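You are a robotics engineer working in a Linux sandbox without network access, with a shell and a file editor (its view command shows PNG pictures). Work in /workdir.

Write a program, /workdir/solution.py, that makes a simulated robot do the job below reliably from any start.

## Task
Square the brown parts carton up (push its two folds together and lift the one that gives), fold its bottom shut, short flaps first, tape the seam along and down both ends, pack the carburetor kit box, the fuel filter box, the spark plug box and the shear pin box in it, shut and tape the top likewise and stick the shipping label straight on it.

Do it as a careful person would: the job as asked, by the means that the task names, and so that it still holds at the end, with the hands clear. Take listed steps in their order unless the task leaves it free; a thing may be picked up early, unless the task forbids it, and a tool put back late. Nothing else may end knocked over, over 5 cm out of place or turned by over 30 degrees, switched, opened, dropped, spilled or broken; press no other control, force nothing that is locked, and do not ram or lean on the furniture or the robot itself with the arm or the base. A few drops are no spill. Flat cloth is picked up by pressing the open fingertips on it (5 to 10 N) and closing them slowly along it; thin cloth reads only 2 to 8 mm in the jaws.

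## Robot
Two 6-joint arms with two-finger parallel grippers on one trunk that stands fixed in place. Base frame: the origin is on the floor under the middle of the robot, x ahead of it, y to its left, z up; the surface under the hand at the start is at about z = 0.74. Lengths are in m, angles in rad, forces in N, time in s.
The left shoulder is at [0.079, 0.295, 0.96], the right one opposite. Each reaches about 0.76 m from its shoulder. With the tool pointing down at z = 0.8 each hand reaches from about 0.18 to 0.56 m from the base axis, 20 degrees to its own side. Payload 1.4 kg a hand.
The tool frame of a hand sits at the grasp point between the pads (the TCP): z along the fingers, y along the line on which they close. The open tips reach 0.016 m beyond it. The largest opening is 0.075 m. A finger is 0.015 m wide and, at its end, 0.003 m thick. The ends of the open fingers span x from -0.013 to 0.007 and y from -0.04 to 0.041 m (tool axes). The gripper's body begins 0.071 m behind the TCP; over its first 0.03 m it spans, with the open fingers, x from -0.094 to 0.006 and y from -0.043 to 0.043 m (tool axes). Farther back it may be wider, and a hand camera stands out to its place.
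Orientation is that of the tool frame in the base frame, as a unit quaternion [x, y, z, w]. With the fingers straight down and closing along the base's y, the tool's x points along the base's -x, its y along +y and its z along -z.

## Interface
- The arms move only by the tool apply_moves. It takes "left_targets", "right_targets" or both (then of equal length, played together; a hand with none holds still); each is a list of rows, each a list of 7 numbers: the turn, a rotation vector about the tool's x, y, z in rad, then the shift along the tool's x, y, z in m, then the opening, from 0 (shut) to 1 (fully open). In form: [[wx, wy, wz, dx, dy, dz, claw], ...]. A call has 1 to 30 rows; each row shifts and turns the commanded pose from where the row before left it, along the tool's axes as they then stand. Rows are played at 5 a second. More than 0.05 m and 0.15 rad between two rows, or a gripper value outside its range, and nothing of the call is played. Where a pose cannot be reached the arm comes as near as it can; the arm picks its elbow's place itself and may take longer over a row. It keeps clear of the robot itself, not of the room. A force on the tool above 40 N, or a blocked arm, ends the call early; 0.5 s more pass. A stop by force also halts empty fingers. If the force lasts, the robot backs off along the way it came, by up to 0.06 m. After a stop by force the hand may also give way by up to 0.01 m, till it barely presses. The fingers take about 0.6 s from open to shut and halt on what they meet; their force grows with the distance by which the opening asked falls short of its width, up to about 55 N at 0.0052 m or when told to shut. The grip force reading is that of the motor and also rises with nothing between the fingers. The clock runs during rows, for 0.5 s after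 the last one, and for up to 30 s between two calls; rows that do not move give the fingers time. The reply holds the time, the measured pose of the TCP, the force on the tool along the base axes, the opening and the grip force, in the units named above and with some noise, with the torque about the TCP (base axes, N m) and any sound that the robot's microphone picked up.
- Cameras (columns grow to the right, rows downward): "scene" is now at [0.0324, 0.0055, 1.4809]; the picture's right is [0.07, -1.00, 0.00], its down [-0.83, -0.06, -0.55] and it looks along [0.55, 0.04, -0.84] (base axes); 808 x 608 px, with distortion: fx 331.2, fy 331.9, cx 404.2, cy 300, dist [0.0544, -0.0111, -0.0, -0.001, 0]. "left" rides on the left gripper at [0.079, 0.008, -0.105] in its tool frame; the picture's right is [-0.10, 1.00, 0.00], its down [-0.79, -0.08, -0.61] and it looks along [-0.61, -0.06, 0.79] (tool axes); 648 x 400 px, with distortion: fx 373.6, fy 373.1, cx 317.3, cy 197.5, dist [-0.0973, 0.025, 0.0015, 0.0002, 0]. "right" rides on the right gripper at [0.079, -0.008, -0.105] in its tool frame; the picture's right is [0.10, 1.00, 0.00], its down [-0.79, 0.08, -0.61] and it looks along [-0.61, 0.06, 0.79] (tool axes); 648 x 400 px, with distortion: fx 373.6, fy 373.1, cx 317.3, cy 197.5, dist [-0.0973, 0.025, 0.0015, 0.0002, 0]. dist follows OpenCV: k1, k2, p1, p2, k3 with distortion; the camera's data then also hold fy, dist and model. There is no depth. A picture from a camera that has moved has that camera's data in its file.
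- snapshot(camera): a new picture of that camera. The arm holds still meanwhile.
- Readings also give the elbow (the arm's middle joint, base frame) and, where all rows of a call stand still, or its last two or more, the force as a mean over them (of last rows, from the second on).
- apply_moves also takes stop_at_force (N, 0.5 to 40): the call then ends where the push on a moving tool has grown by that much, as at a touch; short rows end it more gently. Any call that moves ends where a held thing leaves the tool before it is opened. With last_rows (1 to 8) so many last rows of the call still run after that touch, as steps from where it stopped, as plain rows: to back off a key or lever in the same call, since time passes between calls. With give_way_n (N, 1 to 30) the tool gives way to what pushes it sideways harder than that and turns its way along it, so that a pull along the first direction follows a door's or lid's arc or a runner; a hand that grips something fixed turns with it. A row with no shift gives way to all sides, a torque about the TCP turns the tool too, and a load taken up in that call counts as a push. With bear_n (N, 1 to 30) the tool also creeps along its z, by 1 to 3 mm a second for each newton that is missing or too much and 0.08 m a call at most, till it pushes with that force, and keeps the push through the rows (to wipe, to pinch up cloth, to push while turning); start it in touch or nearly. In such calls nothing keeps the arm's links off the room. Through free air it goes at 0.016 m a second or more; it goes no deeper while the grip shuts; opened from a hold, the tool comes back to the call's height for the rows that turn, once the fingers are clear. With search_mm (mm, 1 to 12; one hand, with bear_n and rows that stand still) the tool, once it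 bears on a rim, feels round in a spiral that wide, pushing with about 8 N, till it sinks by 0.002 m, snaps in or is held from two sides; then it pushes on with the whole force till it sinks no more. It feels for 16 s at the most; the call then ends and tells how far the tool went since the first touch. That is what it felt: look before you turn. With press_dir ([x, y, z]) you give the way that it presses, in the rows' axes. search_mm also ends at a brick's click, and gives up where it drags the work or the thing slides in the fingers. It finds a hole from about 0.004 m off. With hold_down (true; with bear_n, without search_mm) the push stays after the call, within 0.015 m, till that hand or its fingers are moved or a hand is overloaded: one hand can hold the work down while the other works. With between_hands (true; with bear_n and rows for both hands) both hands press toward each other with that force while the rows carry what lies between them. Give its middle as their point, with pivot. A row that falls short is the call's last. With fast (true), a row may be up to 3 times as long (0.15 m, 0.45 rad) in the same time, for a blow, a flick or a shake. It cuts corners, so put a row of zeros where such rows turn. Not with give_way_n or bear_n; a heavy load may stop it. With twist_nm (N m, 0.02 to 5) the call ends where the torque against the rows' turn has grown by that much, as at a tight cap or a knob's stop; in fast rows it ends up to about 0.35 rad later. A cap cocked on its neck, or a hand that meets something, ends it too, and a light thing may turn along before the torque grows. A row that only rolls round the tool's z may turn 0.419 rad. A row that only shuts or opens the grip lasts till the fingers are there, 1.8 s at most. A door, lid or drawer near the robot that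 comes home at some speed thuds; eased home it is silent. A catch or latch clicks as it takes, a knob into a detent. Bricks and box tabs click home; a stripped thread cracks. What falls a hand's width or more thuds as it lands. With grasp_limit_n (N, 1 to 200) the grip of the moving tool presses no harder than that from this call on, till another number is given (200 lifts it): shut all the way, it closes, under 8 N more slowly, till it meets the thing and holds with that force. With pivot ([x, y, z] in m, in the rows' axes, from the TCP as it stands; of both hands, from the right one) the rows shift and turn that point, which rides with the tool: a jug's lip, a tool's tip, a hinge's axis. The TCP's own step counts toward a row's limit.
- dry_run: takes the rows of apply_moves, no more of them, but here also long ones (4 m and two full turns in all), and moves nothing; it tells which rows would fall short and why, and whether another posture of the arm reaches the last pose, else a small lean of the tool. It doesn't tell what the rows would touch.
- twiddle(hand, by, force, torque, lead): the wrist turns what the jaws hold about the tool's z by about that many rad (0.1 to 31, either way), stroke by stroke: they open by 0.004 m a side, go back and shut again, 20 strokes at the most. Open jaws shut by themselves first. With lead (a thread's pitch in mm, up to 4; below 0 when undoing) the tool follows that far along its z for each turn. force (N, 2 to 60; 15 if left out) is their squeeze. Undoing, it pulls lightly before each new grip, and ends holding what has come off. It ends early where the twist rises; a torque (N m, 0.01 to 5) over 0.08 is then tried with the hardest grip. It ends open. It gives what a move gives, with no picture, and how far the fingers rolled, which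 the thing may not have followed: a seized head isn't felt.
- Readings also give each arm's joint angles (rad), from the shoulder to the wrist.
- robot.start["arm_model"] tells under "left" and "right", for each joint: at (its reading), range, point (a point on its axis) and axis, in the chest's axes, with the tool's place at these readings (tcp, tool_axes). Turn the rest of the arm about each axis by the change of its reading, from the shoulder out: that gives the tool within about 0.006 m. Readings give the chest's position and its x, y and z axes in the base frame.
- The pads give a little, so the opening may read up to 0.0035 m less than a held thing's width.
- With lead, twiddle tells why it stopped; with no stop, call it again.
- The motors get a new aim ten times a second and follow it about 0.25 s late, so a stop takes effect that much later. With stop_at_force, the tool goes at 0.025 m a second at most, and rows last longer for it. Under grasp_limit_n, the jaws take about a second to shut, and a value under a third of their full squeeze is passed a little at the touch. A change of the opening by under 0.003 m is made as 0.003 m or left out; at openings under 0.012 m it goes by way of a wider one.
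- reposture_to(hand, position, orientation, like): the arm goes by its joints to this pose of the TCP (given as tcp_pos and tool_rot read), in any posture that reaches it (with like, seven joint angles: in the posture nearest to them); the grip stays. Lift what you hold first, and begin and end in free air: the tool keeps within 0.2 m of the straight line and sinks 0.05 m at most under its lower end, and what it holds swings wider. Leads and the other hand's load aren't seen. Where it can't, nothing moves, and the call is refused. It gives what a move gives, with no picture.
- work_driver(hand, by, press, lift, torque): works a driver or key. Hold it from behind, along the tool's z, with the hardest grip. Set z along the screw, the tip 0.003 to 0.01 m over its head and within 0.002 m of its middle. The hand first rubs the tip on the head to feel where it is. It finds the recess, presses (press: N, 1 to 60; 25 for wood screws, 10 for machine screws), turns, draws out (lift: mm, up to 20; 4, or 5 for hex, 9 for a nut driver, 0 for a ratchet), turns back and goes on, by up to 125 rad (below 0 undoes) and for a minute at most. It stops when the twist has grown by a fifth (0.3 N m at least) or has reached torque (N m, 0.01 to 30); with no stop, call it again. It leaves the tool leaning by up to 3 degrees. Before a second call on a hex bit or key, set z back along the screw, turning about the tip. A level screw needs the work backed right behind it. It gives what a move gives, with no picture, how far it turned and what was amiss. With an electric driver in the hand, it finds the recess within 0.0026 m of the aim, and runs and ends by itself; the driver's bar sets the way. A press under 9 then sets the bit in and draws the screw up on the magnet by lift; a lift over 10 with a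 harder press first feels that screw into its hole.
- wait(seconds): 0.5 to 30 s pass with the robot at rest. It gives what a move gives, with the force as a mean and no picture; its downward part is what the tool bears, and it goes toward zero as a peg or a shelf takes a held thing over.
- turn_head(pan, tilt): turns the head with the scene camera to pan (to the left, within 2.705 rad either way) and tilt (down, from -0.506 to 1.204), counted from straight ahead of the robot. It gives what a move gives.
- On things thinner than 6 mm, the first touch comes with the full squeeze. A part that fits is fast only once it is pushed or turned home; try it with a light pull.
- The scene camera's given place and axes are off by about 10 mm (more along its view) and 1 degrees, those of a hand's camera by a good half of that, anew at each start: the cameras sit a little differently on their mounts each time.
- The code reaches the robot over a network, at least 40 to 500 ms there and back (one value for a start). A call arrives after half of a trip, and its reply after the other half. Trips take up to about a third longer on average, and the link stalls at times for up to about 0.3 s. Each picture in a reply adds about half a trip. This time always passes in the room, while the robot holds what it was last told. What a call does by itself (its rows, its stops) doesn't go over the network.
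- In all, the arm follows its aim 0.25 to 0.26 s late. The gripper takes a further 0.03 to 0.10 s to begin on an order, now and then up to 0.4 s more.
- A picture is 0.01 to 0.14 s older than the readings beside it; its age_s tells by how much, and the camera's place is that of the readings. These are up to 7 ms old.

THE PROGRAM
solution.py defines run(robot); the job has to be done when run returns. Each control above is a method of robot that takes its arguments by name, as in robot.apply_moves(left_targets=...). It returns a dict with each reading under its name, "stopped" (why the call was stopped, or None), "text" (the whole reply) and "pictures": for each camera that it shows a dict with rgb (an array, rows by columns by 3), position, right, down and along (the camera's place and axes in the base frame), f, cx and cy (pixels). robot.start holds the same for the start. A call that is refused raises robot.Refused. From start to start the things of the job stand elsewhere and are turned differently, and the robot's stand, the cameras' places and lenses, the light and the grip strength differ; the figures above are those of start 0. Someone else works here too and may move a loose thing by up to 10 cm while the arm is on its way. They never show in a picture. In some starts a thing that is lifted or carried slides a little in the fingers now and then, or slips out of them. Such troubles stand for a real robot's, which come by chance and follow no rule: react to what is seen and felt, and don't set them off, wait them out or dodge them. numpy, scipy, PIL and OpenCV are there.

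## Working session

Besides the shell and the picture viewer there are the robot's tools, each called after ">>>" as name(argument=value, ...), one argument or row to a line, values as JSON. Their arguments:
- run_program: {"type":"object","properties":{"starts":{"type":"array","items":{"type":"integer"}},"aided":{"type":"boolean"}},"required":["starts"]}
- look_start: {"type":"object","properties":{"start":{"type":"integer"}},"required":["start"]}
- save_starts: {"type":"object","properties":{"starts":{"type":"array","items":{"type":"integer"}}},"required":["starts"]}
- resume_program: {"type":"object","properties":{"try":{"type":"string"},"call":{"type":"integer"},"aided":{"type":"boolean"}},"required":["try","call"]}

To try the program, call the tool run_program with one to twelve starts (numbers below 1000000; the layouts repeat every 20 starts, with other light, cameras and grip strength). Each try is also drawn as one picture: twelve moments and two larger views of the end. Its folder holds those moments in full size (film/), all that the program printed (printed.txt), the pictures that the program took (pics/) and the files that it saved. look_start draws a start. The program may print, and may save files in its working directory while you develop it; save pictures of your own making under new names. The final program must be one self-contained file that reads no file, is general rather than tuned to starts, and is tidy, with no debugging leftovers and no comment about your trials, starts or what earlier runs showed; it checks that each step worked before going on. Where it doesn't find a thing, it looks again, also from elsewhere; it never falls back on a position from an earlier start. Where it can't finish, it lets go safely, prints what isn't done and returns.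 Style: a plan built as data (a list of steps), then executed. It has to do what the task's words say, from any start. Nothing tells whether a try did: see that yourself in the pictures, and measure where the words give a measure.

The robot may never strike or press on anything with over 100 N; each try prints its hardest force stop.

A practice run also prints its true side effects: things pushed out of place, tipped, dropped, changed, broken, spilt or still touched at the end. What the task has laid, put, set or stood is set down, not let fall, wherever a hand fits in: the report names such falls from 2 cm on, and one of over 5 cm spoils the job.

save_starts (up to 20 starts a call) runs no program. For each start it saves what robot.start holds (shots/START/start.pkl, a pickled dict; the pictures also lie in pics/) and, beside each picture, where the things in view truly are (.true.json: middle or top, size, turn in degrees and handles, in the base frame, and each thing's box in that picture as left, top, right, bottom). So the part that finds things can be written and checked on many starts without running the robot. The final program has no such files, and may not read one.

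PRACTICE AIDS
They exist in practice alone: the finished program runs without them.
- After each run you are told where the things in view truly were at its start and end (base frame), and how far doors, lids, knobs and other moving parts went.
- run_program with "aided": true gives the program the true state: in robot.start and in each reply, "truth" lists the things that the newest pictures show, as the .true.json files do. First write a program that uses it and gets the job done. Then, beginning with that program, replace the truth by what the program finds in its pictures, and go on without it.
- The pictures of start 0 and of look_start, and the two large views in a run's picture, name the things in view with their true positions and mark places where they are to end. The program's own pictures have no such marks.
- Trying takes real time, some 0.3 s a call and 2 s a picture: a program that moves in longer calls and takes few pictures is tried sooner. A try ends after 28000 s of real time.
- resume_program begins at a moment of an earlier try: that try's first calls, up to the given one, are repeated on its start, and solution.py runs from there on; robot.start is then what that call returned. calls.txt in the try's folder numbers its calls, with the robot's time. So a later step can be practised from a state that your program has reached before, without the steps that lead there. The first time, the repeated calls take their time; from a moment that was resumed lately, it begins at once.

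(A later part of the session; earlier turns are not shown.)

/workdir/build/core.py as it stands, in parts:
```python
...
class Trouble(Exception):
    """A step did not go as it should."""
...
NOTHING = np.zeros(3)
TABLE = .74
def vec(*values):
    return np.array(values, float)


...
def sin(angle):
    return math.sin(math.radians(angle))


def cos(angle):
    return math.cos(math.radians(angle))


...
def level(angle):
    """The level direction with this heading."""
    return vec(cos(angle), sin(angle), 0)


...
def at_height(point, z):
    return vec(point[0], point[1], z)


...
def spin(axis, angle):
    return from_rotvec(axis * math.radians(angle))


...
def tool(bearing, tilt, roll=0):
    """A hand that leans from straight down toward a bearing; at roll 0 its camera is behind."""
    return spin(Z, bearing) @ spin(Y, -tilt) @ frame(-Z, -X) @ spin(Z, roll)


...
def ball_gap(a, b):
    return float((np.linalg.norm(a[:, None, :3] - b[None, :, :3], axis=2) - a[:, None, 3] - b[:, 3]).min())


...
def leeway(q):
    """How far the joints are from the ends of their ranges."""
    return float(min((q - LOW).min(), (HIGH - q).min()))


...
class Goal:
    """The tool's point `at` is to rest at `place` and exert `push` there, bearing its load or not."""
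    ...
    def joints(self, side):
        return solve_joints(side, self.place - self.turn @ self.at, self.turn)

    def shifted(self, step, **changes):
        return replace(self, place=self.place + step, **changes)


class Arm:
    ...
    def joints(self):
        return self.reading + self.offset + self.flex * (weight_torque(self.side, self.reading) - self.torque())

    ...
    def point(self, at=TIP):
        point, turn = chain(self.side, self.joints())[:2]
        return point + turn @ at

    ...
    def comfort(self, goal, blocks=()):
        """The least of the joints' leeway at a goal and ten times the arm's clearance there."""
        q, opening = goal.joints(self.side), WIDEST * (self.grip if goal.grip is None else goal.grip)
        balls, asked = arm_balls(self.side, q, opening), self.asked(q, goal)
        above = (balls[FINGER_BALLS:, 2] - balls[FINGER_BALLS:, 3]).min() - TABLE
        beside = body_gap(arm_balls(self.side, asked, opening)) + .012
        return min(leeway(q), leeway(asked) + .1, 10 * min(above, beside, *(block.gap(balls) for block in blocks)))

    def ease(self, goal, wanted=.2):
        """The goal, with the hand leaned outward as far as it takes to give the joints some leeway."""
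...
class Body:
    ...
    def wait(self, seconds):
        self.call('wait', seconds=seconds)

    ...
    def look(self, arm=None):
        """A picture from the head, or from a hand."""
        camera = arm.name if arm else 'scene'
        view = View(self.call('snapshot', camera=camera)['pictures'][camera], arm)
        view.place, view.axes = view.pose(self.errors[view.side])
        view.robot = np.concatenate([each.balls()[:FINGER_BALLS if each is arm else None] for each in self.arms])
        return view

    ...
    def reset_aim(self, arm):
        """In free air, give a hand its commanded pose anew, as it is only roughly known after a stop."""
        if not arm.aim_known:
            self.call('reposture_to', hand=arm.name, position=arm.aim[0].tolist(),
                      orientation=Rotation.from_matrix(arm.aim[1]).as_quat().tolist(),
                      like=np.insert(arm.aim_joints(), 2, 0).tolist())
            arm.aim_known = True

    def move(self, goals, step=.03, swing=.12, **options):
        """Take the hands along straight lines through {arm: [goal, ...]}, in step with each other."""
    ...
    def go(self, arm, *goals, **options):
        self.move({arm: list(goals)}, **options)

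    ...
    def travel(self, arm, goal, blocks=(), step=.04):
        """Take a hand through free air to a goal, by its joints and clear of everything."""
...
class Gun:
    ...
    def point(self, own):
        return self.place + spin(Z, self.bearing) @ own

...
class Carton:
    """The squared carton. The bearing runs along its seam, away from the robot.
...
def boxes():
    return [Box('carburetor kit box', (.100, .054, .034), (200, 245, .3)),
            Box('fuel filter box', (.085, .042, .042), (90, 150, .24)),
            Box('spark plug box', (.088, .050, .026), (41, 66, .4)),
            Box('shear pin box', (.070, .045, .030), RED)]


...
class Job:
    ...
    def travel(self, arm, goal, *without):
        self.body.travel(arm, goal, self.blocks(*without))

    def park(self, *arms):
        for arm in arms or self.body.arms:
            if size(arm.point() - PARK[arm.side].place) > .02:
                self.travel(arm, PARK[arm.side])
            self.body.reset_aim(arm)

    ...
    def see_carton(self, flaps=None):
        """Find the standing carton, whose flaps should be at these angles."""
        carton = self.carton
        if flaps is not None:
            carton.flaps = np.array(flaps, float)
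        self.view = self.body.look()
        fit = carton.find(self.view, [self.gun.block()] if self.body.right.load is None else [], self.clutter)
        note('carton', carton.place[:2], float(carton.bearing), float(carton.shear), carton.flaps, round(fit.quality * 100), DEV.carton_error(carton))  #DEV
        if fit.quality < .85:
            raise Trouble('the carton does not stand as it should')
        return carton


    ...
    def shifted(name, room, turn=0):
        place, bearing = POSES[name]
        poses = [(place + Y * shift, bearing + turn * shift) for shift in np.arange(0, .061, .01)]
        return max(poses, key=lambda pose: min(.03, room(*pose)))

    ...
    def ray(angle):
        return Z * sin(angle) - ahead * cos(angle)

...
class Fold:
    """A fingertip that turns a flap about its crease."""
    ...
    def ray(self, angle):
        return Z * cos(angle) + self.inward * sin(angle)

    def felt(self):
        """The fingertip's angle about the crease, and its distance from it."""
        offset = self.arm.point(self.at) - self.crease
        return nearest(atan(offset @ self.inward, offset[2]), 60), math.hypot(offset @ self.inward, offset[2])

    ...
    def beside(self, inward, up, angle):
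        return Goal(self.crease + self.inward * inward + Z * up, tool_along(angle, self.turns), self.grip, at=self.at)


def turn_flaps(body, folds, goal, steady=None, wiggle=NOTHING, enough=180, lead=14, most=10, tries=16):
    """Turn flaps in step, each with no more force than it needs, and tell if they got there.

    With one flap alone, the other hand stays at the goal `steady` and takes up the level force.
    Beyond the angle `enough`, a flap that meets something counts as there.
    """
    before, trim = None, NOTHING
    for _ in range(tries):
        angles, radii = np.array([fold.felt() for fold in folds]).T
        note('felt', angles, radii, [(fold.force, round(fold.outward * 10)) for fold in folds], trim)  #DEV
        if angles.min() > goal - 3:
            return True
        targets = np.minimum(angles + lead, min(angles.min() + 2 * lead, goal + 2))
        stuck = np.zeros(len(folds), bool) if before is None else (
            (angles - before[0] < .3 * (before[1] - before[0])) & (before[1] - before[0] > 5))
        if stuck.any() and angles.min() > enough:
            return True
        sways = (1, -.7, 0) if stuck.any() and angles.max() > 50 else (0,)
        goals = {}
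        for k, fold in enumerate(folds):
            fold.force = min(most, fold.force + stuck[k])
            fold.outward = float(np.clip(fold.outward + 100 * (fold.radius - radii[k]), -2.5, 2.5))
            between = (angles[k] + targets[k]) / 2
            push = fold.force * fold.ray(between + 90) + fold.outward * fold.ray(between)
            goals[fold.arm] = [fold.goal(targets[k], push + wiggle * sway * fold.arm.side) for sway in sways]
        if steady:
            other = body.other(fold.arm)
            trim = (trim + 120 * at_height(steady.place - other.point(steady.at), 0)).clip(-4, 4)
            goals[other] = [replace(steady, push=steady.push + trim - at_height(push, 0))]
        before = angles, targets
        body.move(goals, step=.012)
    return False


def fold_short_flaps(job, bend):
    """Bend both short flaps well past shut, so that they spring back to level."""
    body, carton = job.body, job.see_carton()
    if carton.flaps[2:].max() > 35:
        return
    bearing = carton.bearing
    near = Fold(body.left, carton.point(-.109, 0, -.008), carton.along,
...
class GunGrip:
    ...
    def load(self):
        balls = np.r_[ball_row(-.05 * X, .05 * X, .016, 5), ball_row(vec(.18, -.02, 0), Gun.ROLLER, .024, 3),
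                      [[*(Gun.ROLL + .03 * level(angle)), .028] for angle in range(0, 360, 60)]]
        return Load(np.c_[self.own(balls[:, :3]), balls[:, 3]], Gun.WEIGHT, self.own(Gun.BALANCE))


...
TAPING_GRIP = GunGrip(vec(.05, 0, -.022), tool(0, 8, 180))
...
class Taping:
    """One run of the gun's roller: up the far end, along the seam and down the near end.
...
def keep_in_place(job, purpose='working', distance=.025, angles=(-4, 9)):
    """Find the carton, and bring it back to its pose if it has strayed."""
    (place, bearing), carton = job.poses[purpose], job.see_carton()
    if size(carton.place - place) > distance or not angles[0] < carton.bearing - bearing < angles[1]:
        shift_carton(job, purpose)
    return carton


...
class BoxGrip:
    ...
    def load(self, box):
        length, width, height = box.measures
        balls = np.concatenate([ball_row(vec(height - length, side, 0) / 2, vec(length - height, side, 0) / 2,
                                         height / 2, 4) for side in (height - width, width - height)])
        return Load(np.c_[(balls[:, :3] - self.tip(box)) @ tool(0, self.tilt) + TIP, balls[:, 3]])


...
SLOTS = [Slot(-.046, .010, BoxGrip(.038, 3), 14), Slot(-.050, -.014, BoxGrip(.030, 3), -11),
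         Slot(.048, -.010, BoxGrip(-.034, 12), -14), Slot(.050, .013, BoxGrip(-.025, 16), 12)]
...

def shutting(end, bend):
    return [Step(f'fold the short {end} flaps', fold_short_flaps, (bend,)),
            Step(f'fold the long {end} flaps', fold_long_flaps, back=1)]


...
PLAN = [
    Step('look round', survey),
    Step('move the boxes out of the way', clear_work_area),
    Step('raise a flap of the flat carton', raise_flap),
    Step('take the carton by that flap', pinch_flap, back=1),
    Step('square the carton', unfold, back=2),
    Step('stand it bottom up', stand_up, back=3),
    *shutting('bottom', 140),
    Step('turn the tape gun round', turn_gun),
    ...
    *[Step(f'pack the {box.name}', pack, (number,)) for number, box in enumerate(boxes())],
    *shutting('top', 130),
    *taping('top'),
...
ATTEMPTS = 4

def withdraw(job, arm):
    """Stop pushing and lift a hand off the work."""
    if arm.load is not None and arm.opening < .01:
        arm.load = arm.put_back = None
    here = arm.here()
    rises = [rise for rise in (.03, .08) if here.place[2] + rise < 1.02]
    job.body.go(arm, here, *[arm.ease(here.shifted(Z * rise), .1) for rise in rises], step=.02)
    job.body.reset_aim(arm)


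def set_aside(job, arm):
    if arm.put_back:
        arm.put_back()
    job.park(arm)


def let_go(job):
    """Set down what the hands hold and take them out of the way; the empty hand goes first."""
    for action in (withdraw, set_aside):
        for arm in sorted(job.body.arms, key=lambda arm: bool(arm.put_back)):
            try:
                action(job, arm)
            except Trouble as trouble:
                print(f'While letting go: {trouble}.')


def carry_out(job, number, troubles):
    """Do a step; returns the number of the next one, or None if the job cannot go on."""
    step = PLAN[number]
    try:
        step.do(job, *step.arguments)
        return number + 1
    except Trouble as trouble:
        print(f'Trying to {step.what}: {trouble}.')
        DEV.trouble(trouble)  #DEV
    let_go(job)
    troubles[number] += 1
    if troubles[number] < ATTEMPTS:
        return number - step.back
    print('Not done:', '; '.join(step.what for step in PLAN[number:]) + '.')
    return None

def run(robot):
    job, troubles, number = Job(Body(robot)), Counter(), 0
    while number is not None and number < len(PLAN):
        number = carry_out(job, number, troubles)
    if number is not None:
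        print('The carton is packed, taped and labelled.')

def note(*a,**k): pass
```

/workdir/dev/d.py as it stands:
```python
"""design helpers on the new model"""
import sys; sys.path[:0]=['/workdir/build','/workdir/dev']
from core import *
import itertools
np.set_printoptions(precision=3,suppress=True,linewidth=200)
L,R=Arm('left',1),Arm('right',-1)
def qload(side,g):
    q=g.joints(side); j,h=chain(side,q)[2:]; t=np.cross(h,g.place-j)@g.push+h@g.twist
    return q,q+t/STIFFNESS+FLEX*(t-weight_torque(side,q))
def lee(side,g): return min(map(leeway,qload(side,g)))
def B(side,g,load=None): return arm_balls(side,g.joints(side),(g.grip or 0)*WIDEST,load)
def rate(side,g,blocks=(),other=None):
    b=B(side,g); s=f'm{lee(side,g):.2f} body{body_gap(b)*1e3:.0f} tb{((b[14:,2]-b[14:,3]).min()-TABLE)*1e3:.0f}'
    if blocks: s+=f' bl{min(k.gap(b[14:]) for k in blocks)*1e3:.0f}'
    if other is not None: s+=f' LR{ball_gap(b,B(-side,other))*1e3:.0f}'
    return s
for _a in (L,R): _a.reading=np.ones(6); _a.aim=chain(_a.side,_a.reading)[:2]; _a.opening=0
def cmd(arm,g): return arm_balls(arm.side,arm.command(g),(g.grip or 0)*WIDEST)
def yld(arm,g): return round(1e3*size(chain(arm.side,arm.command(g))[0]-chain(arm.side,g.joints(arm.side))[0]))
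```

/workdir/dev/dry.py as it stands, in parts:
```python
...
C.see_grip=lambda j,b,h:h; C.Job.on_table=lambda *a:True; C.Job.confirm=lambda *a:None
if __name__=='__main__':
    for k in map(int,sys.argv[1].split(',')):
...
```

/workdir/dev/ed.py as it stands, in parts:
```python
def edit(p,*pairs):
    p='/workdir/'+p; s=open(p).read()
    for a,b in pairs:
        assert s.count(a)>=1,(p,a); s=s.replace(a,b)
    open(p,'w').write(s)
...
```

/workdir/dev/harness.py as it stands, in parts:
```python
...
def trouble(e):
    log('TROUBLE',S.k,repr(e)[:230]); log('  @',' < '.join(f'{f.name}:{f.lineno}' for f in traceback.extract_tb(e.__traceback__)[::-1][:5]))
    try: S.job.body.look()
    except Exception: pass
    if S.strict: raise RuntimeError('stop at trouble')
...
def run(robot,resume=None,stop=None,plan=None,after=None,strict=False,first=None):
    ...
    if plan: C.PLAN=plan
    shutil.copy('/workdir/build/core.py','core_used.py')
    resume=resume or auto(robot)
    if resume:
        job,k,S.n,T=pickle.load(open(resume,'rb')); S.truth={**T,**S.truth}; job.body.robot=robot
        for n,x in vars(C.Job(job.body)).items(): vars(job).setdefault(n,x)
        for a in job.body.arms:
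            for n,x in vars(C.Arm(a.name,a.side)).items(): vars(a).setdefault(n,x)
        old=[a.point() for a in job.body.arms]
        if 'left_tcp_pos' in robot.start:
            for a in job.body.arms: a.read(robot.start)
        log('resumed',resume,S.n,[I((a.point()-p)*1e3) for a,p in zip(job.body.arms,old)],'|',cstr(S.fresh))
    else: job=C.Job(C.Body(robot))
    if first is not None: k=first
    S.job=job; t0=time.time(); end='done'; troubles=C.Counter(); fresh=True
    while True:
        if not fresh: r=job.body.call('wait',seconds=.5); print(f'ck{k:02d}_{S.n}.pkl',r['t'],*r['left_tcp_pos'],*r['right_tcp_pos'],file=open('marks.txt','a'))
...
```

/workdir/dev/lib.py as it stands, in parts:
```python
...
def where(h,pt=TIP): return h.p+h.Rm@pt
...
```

```bash
cd /workdir; dev/py <<'E'
from ed import *
between('src/64_flaps.py','def turn_flaps',None,'''def turn_flaps(body, folds, goal, steady=None, wiggle=NOTHING, enough=180, lead=14, most=10, tries=16):
    """Turn flaps in step, each with no more force than it needs, and tell if they got to their goals.

    With one flap alone, the other hand stays at the goal `steady` and takes up the level force.
    Beyond the angle `enough`, a flap that meets something counts as there.
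    """
    goal, before, trim = np.full(len(folds), goal, float), None, NOTHING
    for _ in range(tries):
        angles, radii = np.array([fold.felt() for fold in folds]).T
        note('felt', angles, radii, [(fold.force, round(fold.outward * 10)) for fold in folds], trim)  #DEV
        stuck = np.zeros(len(folds), bool) if before is None else (
            (angles - before[0] < .3 * (before[1] - before[0])) & (before[1] - before[0] > 5))
        goal = np.where(stuck & (angles > enough), angles, goal)
        if (angles > goal - 3).all():
            return True
        stuck &= angles < enough
        targets = np.minimum(np.minimum(angles, angles.min() + lead) + lead, goal + 2)
        sways = (1, -.7, 0) if stuck.any() and angles.max() > 50 else (0,)
        goals = {}
        for k, fold in enumerate(folds):
            fold.force = min(most, fold.force + stuck[k])
            fold.outward = float(np.clip(fold.outward + 100 * (fold.radius - radii[k]), -2.5, 2.5))
            between = (angles[k] + targets[k]) / 2
            push = fold.force * fold.ray(between + 90) + fold.outward * fold.ray(between)
            goals[fold.arm] = [fold.goal(targets[k], push + wiggle * sway * fold.arm.side) for sway in sways]
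        if steady:
            other = body.other(fold.arm)
            trim = (trim + 120 * at_height(steady.place - other.point(steady.at), 0)).clip(-4, 4)
            goals[other] = [replace(steady, push=steady.push + trim - at_height(push, 0))]
        before = angles, targets
        body.move(goals, step=.012)
    return False


def short_folds(body, carton):
    bearing = carton.bearing
    return (Fold(body.left, carton.point(-.109, 0, -.008), carton.along,
                 {-45: (bearing, 42, 0), 0: (bearing, 24, 0), 25: (bearing, 25, 0), 60: (bearing, 35, 0),
                  100: (bearing, 42, 0), 145: (bearing, 30, 0)}, 1),
            Fold(body.right, carton.point(.109, 0, -.008), -carton.along,
                 {-45: (bearing + 110, 52, 30), 0: (bearing + 122, 52, 30), 45: (bearing + 122, 48, 35),
                  90: (bearing + 142, 41, 24), 145: (bearing + 130, 28, 6)}, 0))


def fold_short_flaps(job, bends):
    """Bend the near and the far flap well past shut, so that they spring back to about level."""
    body, carton = job.body, keep_in_place(job) if job.carton.quarters else job.see_carton()
    if carton.flaps[2:].max() > 35:
        return
    folds = short_folds(body, carton)
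    edges = [(fold, Carton.FLAP * sin(angle), Carton.FLAP * cos(angle) - .02, angle)
             for fold, angle in zip(folds, np.minimum(carton.flaps, 0))]
    for fold, inward, _, _ in edges:
        job.travel(fold.arm, fold.beside(inward - .04, .11, -45))
    body.move({fold.arm: [fold.beside(inward - .035, up, angle)] for fold, inward, up, angle in edges})
    body.look()  #DEV
    body.move({fold.arm: [replace(fold.beside(inward - .005, up, angle), push=2 * fold.inward)]
               for fold, inward, up, angle in edges}, step=.012)
    turn_flaps(body, folds, 45)
    body.look()  #DEV
    for fold in folds:
        fold.force = 5
    turn_flaps(body, folds, bends, wiggle=carton.across * 3, enough=min(bends) - 12)
    body.wait(5)
    body.look()  #DEV
    body.move({fold.arm: [fold.beside(.045, .01, 90), fold.beside(.035, .05, 60), fold.beside(.015, .11, 60)]
               for fold in folds}, step=.02)
    job.park()
    job.see_carton([90, 90, *carton.flaps[2:]])


def long_folds(body, carton):
    return (Fold(body.left, carton.point(-.035, .079, -.004), -carton.across,
                 {0: (-94, 52, -7), 90: (-94, 44, -42)}, 0, .056, 6, 1),
            Fold(body.right, carton.point(-.035, -.079, -.004), carton.across,
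                 {0: (carton.bearing + 110, 55, 110), 90: (carton.bearing + 110, 48, 110)}, 0, .055, 5))


def steadying(carton, left):
    """The left hand's way in to where it steadies the carton while the right long flap is folded.

    It backs up the empty carton from the side. On the packed one it holds down the near flap, which
    the boxes keep from being bent far enough to lie level by itself.
    """
    if carton.quarters:
        hold = Goal(carton.point(-.078, .028, -.006), tool(carton.bearing, 20), .2)
        return [hold.shifted(Z * .12), hold.shifted(Z * .02), replace(hold, push=-7 * Z)]
    return [left.beside(-.035, .12, 0), left.beside(-.025, .032, 0), left.beside(0, .032, 0)]


def fold_long_flaps(job):
    """Press the long flaps shut, one after the other, until they are creased."""
    body, carton = job.body, job.see_carton()
    left, right = long_folds(body, carton)
    over, near, steady = steadying(carton, left)
    splay = min(carton.flaps[3], 0)
    job.travel(left.arm, over)
    job.travel(right.arm, right.beside(.07 * sin(splay) - .035, .12, 0))
    body.move({left.arm: [near], right.arm: [right.beside(.05 * sin(splay) - .03, .047, 0)]})
    body.move({left.arm: [steady], right.arm: [right.goal(splay)]}, step=.012)
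    if not turn_flaps(body, [right], 35, steady, most=9, tries=9):
        raise Trouble('the long flap catches on the short ones')
    turn_flaps(body, [right], 87, steady)
    body.look()  #DEV
    body.move({left.arm: [near], right.arm: [right.goal(90, -8 * Z)]}, step=.012)
    pin = replace(right.goal(90, -8 * Z), place=right.arm.point())
    if carton.quarters:
        body.go(left.arm, over, left.beside(-.035, .12, 0), left.beside(-.03, .05, 0))
    body.go(left.arm, left.goal(-12), left.goal(0), step=.012)
    turn_flaps(body, [left], 87, pin)
    body.move({left.arm: [left.goal(90, -8 * Z)], right.arm: [pin]}, step=.012)
    body.wait(10)
    body.look()  #DEV
    body.move({fold.arm: [fold.goal(60), fold.goal(30), fold.beside(.01, .11, 30)] for fold in (left, right)}, step=.02)
    job.park()
    if job.see_carton([90, 90, 53, 53]).flaps[2:].min() < 30:
        raise Trouble('a long flap is not creased')


''')
edit('src/90_plan.py',("def shutting(end, bend):","def shutting(end, *bends):"),("fold_short_flaps, (bend,))","fold_short_flaps, (bends,))"),
("shutting('bottom', 140)","shutting('bottom', 140, 140)"),("shutting('top', 130)","shutting('top', 128, 138)"))
between('src/90_plan.py','def withdraw','def run(','''def withdraw(job, arm):
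    """Stop pushing and lift a hand off the work."""
    if arm.load and arm.opening < .01:
        arm.load = arm.put_back = None
    here = arm.here()
    lifted = [arm.ease(here.shifted(Z * rise), .1) for rise in (.03, .08)]
    job.body.go(arm, here, *[goal for goal in lifted if leeway(goal.joints(arm.side)) > 0], step=.02)
    job.body.reset_aim(arm)


def set_aside(job, arm):
    if arm.put_back:
        arm.put_back()
    job.park(arm)


def let_go(job):
    """Set down what the hands hold and take them out of the way; tells whether that worked."""
    for _ in range(ATTEMPTS):
        troubles = []
        for action in (withdraw, set_aside):
            for arm in sorted(job.body.arms, key=lambda arm: bool(arm.put_back)):
                try:
                    action(job, arm)
                except Trouble as trouble:
                    troubles.append(trouble)
                    print(f'While letting go: {trouble}.')
        if not troubles:
            return True
    return False


def carry_out(job, number, troubles):
    """Do a step; returns the number of the next one, or None if the job cannot go on."""
    step = PLAN[number]
    try:
        step.do(job, *step.arguments)
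        return number + 1
    except Trouble as trouble:
        print(f'Trying to {step.what}: {trouble}.')
        DEV.trouble(trouble)  #DEV
    troubles[number] += 1
    if let_go(job) and troubles[number] < ATTEMPTS:
        return number - step.back
    print('Not done:', '; '.join(step.what for step in PLAN[number:]) + '.')
    return None


''')
edit('src/60_job.py',("if self.body.right.load is None else []","if not self.body.right.load else []"))
edit('dev/harness.py',("        old=[a.point() for a in job.body.arms]","            if isinstance(a.load,np.ndarray): a.load=C.TAPING_GRIP.load()\n        old=[a.point() for a in job.body.arms]"))
E
python3 dev/build.py; cat > /tmp/ws.py <<'E'
from d import *
import core
class B_: left,right=L,R
class J: body=B_
def margins(x,y,b):
    out={}
    def add(name,gl,gr,load=None,blocks=()):
        v=[]
        for arm,g in ((L,gl),(R,gr)):
            if g is None: continue
            arm.load=load if arm is R else None
            v.append(arm.comfort(arm.ease(g,.04) if 0 else g))
        if gl is not None and gr is not None:
            try:
                lr=min(ball_gap(cmd(L,gl),cmd(R,gr))+.003,ball_gap(B(1,gl),B(-1,gr,load)))
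            except Trouble: lr=-.1
            out[name+'LR']=min(out.get(name+'LR',9),lr*10)
        R.load=None
        out[name]=min(out.get(name,9),*v)
    for q in (0,2):
        c=Carton(vec(x,y,TABLE),b,np.zeros(4),q)
        n,f=short_folds(B_,c)
        for a in (-30,0,45,90,120,142): add('short',n.goal(a,5*n.ray(a+90)),f.goal(a,5*f.ray(a+90)))
        add('short',n.beside(-.07,.11,-45),f.beside(-.05,.11,-45))
        l,r=long_folds(B_,c); over,near,st=steadying(c,l)
        add('long',over,r.beside(-.06,.12,0))
        for a in (-25*(q==0),0,45,88): add('long',replace(st,push=st.push-6*c.across*cos(a)),r.goal(a,6*r.ray(a+90)))
        for a in (0,45,88): add('long',l.goal(a,6*l.ray(a+90)),r.goal(90,-8*Z+6*c.across*cos(a)))
        J.carton=c; t=Taping(J); ld=TAPING_GRIP.load()
        press=Goal(c.point(-.07,0,0),tool(b,38),.4,-12*Z)
        add('far',press,t.goal(t.WALL+.035,.05,5),ld)
        for u,le in ((-.053,2),(0,6)): add('far',replace(press,push=press.push+5*c.along),t.goal(t.WALL,u,le,-7.5),ld)
        for a in (.09,.02): add('seam',press,t.goal(a,.013,13,-1,7),ld)
        for a,le in ((-.01,14),(-.04,18),(-.065,28),(-.085,40)): add('seam',None,t.goal(a,.013,le,-1,7),ld)
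        brace=Goal(c.point(.06,0,0),tool(-95,57),1,-9*Z)
        add('near',brace,t.goal(-.095,.013,48,0,6),ld); add('near',brace,t.goal(-.135,-.018,48),ld)
        for u,le in ((-.018,48),(-.053,48),(-.053,24)): add('near',replace(brace,push=brace.push-5*c.along),t.goal(-t.WALL,u,le,7),ld)
        add('near',brace,t.goal(-t.WALL-.03,-.045,30),ld); add('near',None,t.goal(-t.WALL-.035,.06,22),ld)
    add('spread',Goal(c.point(-.107,0,.04),tool(b,20),1,-5*c.along),Goal(c.point(.107,0,.035),tool(b+90,35),.8,5*c.along-3*Z))
    add('spread',Goal(c.point(-.15,0,.015),tool(b,20),1,-3*c.along-4*Z),Goal(c.point(.107,0,.115),tool(b+90,35),.8))
    for box,slot in zip(boxes(),SLOTS):
        for rise in (0,.1,.24):
            axes=spin(Z,b)@spin(X,slot.lean*(rise<.05))
            add('pack',L.ease(slot.hold.goal(box,at_height(c.point(slot.along,0,0),TABLE+.025+rise),axes),.1),None)
    return out
if __name__=='__main__' or 1:
  first=True
  for x,y in ((.41,-.04),(.385,-.04),(.435,-.04),(.41,-.065),(.41,-.015),(.41,.02)):
    for b in (-40,-35,-30,-25,-20):
        m=margins(x,y,b)
        if first: print(' '*18,' '.join(f'{k:>7}' for k in m)); first=False
        print(f'{x:.3f} {y:6.3f} {b:4d} ',' '.join(f'{v*100:7.0f}' for v in m.values()))
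E
dev/py /tmp/ws.py
```

```text
                   shortLR   short  longLR    long   farLR     far  seamLR    seam  nearLR    near spreadLR  spread    pack
0.410 -0.040  -40       62      32      27      13     138      46      37      46      12      39      94      74      11
0.410 -0.040  -35       62      19      28      16     137      39      37      39      39      33      94      69      11
0.410 -0.040  -30       62     -14      29      19     137      33      37      33      43      28      94      63      10
0.410 -0.040  -25       62     -31      30      21     137      28      37      28      47      23      94      56      11
0.410 -0.040  -20       62     -49      31      18     135      25      37      25      50      14      94      48      11
0.385 -0.040  -40       62      24      28      22     140      33      37      33      20      38      94      52      11
0.385 -0.040  -35       62      15      30      24     139      29      37      29      39      32      94      47      11
0.385 -0.040  -30       62      10      31      26     139      26      37      26      43      29      94      43      11
0.385 -0.040  -25       62     -14      32      28     136      25      37      25      47      24      94      40      12
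0.385 -0.040  -20       62     -30      32      18     134      22      37      24      50      13      94      39      12
0.435 -0.040  -40       62      21      25      -4     136      64      37      62       0      39      94      69      13
0.435 -0.040  -35       62     -14      26       3     135      55      37      53      30      33      94      63      11
0.435 -0.040  -30       62     -31      28       8     135      47      37      46      43      28      94      56      14
0.435 -0.040  -25       62     -49      29      13     136      41      37      39      47      23      94      47      14
0.435 -0.040  -20       61     -68      29      16     137      35      37      34      50      15      94      38      14
0.410 -0.065  -40       62      29      26      19     138      46      37      46      23      35      94      73      14
0.410 -0.065  -35       62      16      27      22     137      38      37      38      39      29      94      68      14
0.410 -0.065  -30       62     -16      28      25     137      32      37      32      43      24      94      62      14
0.410 -0.065  -25       62     -32      29      21     137      27      37      27      47      15      94      55      14
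0.410 -0.065  -20       62     -49      30       6     135      23      37      23      50       4      94      48      15
0.410 -0.015  -40       62      35      28       5     138      46      37      46      -4      44      94      74      11
0.410 -0.015  -35       62      21      29       8     137      39      37      39      24      38      94      69      11
0.410 -0.015  -30       62     -13      30      11     136      33      37      33      43      32      94      63      11
0.410 -0.015  -25       62     -31      31      13     137      29      37      29      47      27      94      56      11
0.410 -0.015  -20       62     -49      31      16     135      27      37      27      50      22      94      48      12
0.410  0.020  -40       62      37      29      -6     138      46      37      46     -29      52      94      72      11
0.410  0.020  -35       62      22      30      -3     136      39      37      39       0      45      94      68      11
0.410  0.020  -30       62     -14      31      -1     136      34      37      34      30      38      94      62      10
0.410  0.020  -25       62     -32      32       1     136      31      37      31      47      32      94      55      13
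0.410  0.020  -20       62     -50      32       4     135      29      37      29      50      27      94      46      14
```

```bash
cd /workdir && ls && wc -l src/*.py && cat /tmp/ws.py && cat src/60_job.py
```

```text
__pycache__
build
dev
pics
runs
shots
solution.py
src
start0
   148 src/10_geometry.py
   204 src/20_arm.py
   193 src/30_camera.py
   182 src/40_body.py
   419 src/50_things.py
   140 src/60_job.py
   227 src/62_square.py
   151 src/64_flaps.py
   263 src/66_tape.py
    88 src/68_turn.py
   199 src/70_pack.py
   140 src/72_label.py
   104 src/90_plan.py
  2458 total
from d import *
import core
class B_: left,right=L,R
class J: body=B_
def margins(x,y,b):
    out={}
    def add(name,gl,gr,load=None,blocks=()):
        v=[]
        for arm,g in ((L,gl),(R,gr)):
            if g is None: continue
            arm.load=load if arm is R else None
            v.append(arm.comfort(arm.ease(g,.04) if 0 else g))
        if gl is not None and gr is not None:
            try:
                lr=min(ball_gap(cmd(L,gl),cmd(R,gr))+.003,ball_gap(B(1,gl),B(-1,gr,load)))
            except Trouble: lr=-.1
            out[name+'LR']=min(out.get(name+'LR',9),lr*10)
        R.load=None
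        out[name]=min(out.get(name,9),*v)
    for q in (0,2):
        c=Carton(vec(x,y,TABLE),b,np.zeros(4),q)
        n,f=short_folds(B_,c)
        for a in (-30,0,45,90,120,142): add('short',n.goal(a,5*n.ray(a+90)),f.goal(a,5*f.ray(a+90)))
        add('short',n.beside(-.07,.11,-45),f.beside(-.05,.11,-45))
        l,r=long_folds(B_,c); over,near,st=steadying(c,l)
        add('long',over,r.beside(-.06,.12,0))
        for a in (-25*(q==0),0,45,88): add('long',replace(st,push=st.push-6*c.across*cos(a)),r.goal(a,6*r.ray(a+90)))
        for a in (0,45,88): add('long',l.goal(a,6*l.ray(a+90)),r.goal(90,-8*Z+6*c.across*cos(a)))
        J.carton=c; t=Taping(J); ld=TAPING_GRIP.load()
        press=Goal(c.point(-.07,0,0),tool(b,38),.4,-12*Z)
        add('far',press,t.goal(t.WALL+.035,.05,5),ld)
        for u,le in ((-.053,2),(0,6)): add('far',replace(press,push=press.push+5*c.along),t.goal(t.WALL,u,le,-7.5),ld)
        for a in (.09,.02): add('seam',press,t.goal(a,.013,13,-1,7),ld)
        for a,le in ((-.01,14),(-.04,18),(-.065,28),(-.085,40)): add('seam',None,t.goal(a,.013,le,-1,7),ld)
        brace=Goal(c.point(.06,0,0),tool(-95,57),1,-9*Z)
        add('near',brace,t.goal(-.095,.013,48,0,6),ld); add('near',brace,t.goal(-.135,-.018,48),ld)
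        for u,le in ((-.018,48),(-.053,48),(-.053,24)): add('near',replace(brace,push=brace.push-5*c.along),t.goal(-t.WALL,u,le,7),ld)
        add('near',brace,t.goal(-t.WALL-.03,-.045,30),ld); add('near',None,t.goal(-t.WALL-.035,.06,22),ld)
    add('spread',Goal(c.point(-.107,0,.04),tool(b,20),1,-5*c.along),Goal(c.point(.107,0,.035),tool(b+90,35),.8,5*c.along-3*Z))
    add('spread',Goal(c.point(-.15,0,.015),tool(b,20),1,-3*c.along-4*Z),Goal(c.point(.107,0,.115),tool(b+90,35),.8))
    for box,slot in zip(boxes(),SLOTS):
        for rise in (0,.1,.24):
            axes=spin(Z,b)@spin(X,slot.lean*(rise<.05))
            add('pack',L.ease(slot.hold.goal(box,at_height(c.point(slot.along,0,0),TABLE+.025+rise),axes),.1),None)
    return out
if __name__=='__main__' or 1:
  first=True
  for x,y in ((.41,-.04),(.385,-.04),(.435,-.04),(.41,-.065),(.41,-.015),(.41,.02)):
    for b in (-40,-35,-30,-25,-20):
        m=margins(x,y,b)
        if first: print(' '*18,' '.join(f'{k:>7}' for k in m)); first=False
        print(f'{x:.3f} {y:6.3f} {b:4d} ',' '.join(f'{v*100:7.0f}' for v in m.values()))
# ---------------------------------------------------------------------------------------------
# The scene
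# ---------------------------------------------------------------------------------------------

PARK = {side: Goal(vec(.26, side * .5, 1.03), tool(side * 30, 25), 1) for side in (1, -1)}
SURVEY = [(.24, -.26, .92, 80, 65, 95), (.48, -.28, .97, 50, 15, -50), (.41, -.12, .94, 10, 60, -110),
          (.38, -.36, .94, 10, 70, -20), (.37, -.17, .92, 10, 70, 15), (.28, .10, .91, 15, 70, 55),
          (.42, -.04, .95, -35, 70, -60), (.49, -.01, 1.04, 85, 60, 85)]
LOOKOUTS = [(0, 1.), (-.5, 1.15), (.5, 1.15), (-.9, 1.15), (.9, 1.15)]      # the head's pan and tilt
UNSEEN = [upright(vec(.55, 0), 0, .6, 1.4, .09), upright(vec(.75, 0), 0, .3, 1.4, .4)]
POSES = {'working': (vec(.41, -.04, TABLE), -35), 'turning': (vec(.42, 0, TABLE), 0), 'labelling': (vec(.44, .04, TABLE), 10)}


class Job:
    """What is known about the things on the table."""

    def __init__(self, body):
        self.body = body
        self.flat, self.carton = FlatCarton(), None
        self.gun, self.label, self.boxes = Gun(), Label(), boxes()
        self.gun_home = self.gun_spot = self.label_grip = self.leaflet = self.first_view = self.view = None
        self.poses = POSES          # the carton's places and bearings
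        self.clutter = False        # the brown pixels of the leaflet, as the head sees it

    def blocks(self, *without):
        """Blocks that fill the things which a hand must keep clear of."""
        things = [self.carton or self.flat, self.gun, *(box for box in self.boxes if not box.packed)]
        blocks = [thing.block() for thing in things if thing.place is not None and thing not in without]
        if self.label.place is not None and self.label not in without:
            blocks += [self.label.feeder(), self.label.block()]
        return blocks + [self.leaflet or UNSEEN[1]]

    def travel(self, arm, goal, *without):
        self.body.travel(arm, goal, self.blocks(*without))

    def park(self, *arms):
        for arm in arms or self.body.arms:
            if size(arm.point() - PARK[arm.side].place) > .02:
                self.travel(arm, PARK[arm.side])
            self.body.reset_aim(arm)

    def find(self, *things):
        """Find things with the head's camera; if need be, to the sides and past a stretched arm."""
        body, missing = self.body, list(things)
        for attempt, (pan, tilt) in enumerate(LOOKOUTS):
            if attempt:
                body.call('turn_head', pan=pan, tilt=tilt)
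            if abs(pan) > .5:
                arm = body.left if pan > 0 else body.right
                self.travel(arm, Goal(vec(.56, arm.side * .27, 1.1), tool(0, 70)))
            view = body.look()
            if abs(pan) > .5:
                self.park(arm)
            for thing in list(missing):
                fit = thing.find(view, [self.gun.block()] if thing in self.boxes and self.gun.place is not None else [])
                note('find', thing.name, fit and (thing.place, float(thing.bearing), round(fit.quality * 100), round(fit.seen * 100)))  #DEV
                if fit:
                    missing.remove(thing)
            if not missing:
                break
        if attempt:
            body.call('turn_head', pan=0, tilt=1.)
        if missing:
            raise Trouble(f'the {missing[0].name} is not to be seen')

    def confirm(self, thing):
        """Look past the waiting hands whether a thing is still where it was."""
        seen = replace(thing)
        fit = seen.find(self.body.look())
        note('confirm', thing.name, fit and (seen.middle - thing.middle, float(seen.bearing - thing.bearing), round(fit.quality * 100), round(fit.seen * 100)))  #DEV
        if fit and size(seen.middle - thing.middle) > .015:
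            raise Trouble(f'the {thing.name} has been moved')

    def on_table(self, block):
        """Whether the head saw the grey table top under this block, where nothing was in the way."""
        view = self.first_view
        spots = [block.middle + block.axes @ (block.half * (i, j, -1)) for i in (-1, 0, 1) for j in (-1, 0, 1)]
        u, v = view.pixels(spots).round().astype(int).clip(0, np.array(view.rgb.shape[1::-1]) - 1).T
        return view.table[v, u].all()

    def see_carton(self, flaps=None):
        """Find the standing carton, whose flaps should be at these angles."""
        carton = self.carton
        if flaps is not None:
            carton.flaps = np.array(flaps, float)
        self.view = self.body.look()
        fit = carton.find(self.view, [self.gun.block()] if not self.body.right.load else [], self.clutter)
        note('carton', carton.place[:2], float(carton.bearing), float(carton.shear), carton.flaps, round(fit.quality * 100), DEV.carton_error(carton))  #DEV
        if fit.quality < .85:
            raise Trouble('the carton does not stand as it should')
        return carton


def poses_beside(label, right):
    """The carton's poses, moved left as far as the gun and the right hand need to clear the label's feeder."""
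    def shifted(name, room, turn=0):
        place, bearing = POSES[name]
        poses = [(place + Y * shift, bearing + turn * shift) for shift in np.arange(0, .061, .01)]
        return max(poses, key=lambda pose: min(.03, room(*pose)))

    def gun_room(place, bearing):
        zones = upright(place, bearing, .24, .17, .1), upright(place + level(bearing) * .13, bearing, .1, .07, .1)
        return min(zone.floor_gap(label.feeder()) for zone in zones)

    def hand_room(height, pitch, place, bearing):
        hand = arm_balls(right.side, palm(right, at_height(place, height), bearing, pitch).joints(right.side), WIDEST)
        return min(label.feeder().gap(hand), label.block().gap(hand)) - .005

    return {'working': shifted('working', gun_room, 100), 'turning': shifted('turning', partial(hand_room, .8, -17)),
            'labelling': shifted('labelling', partial(hand_room, .82, 16))}


def survey(job):
    """Look round with all cameras, calibrate them and the arms, and find everything."""
    body, views = job.body, []
    for arm in body.arms:
        body.travel(arm, PARK[arm.side], UNSEEN)
    for pan, tilt in ((.4, .9), (-.4, .9), (0, .7), (0, 1.)):
        body.call('turn_head', pan=pan, tilt=tilt)
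        views.append(body.look())
    for arm in body.arms:
        for x, y, z, bearing, tilt, roll in SURVEY:
            flip = -arm.side
            body.travel(arm, Goal(vec(x, flip * y, z), tool(flip * bearing, tilt, flip * roll)), UNSEEN)
            body.wait(.5)
            views.append(body.look(arm))
        body.travel(arm, PARK[arm.side], UNSEEN)
    calibration = Calibration(views)
    body.calibrate(calibration.result())
    job.leaflet = find_leaflet(calibration.points[calibration.sure_marks()])
    job.find(job.gun, job.flat, job.label, *job.boxes)
    job.poses = poses_beside(job.label, body.right)
    view, flat = body.look(), job.flat.block()
    brown = (tinted(view, BROWN) > 0) & ~hidden(view, [flat.grown(.015)])
    _, saturation, brightness = cv2.split(balanced(view))
    things = hidden(view, [block.grown(.015) for block in job.blocks()[:-1]])
    view.table, job.first_view = binary_closing((saturation < .2) & (brightness > .5) | things, iterations=2), view
    job.clutter = binary_dilation(brown & hidden(view, [job.leaflet or UNSEEN[1]]))
```

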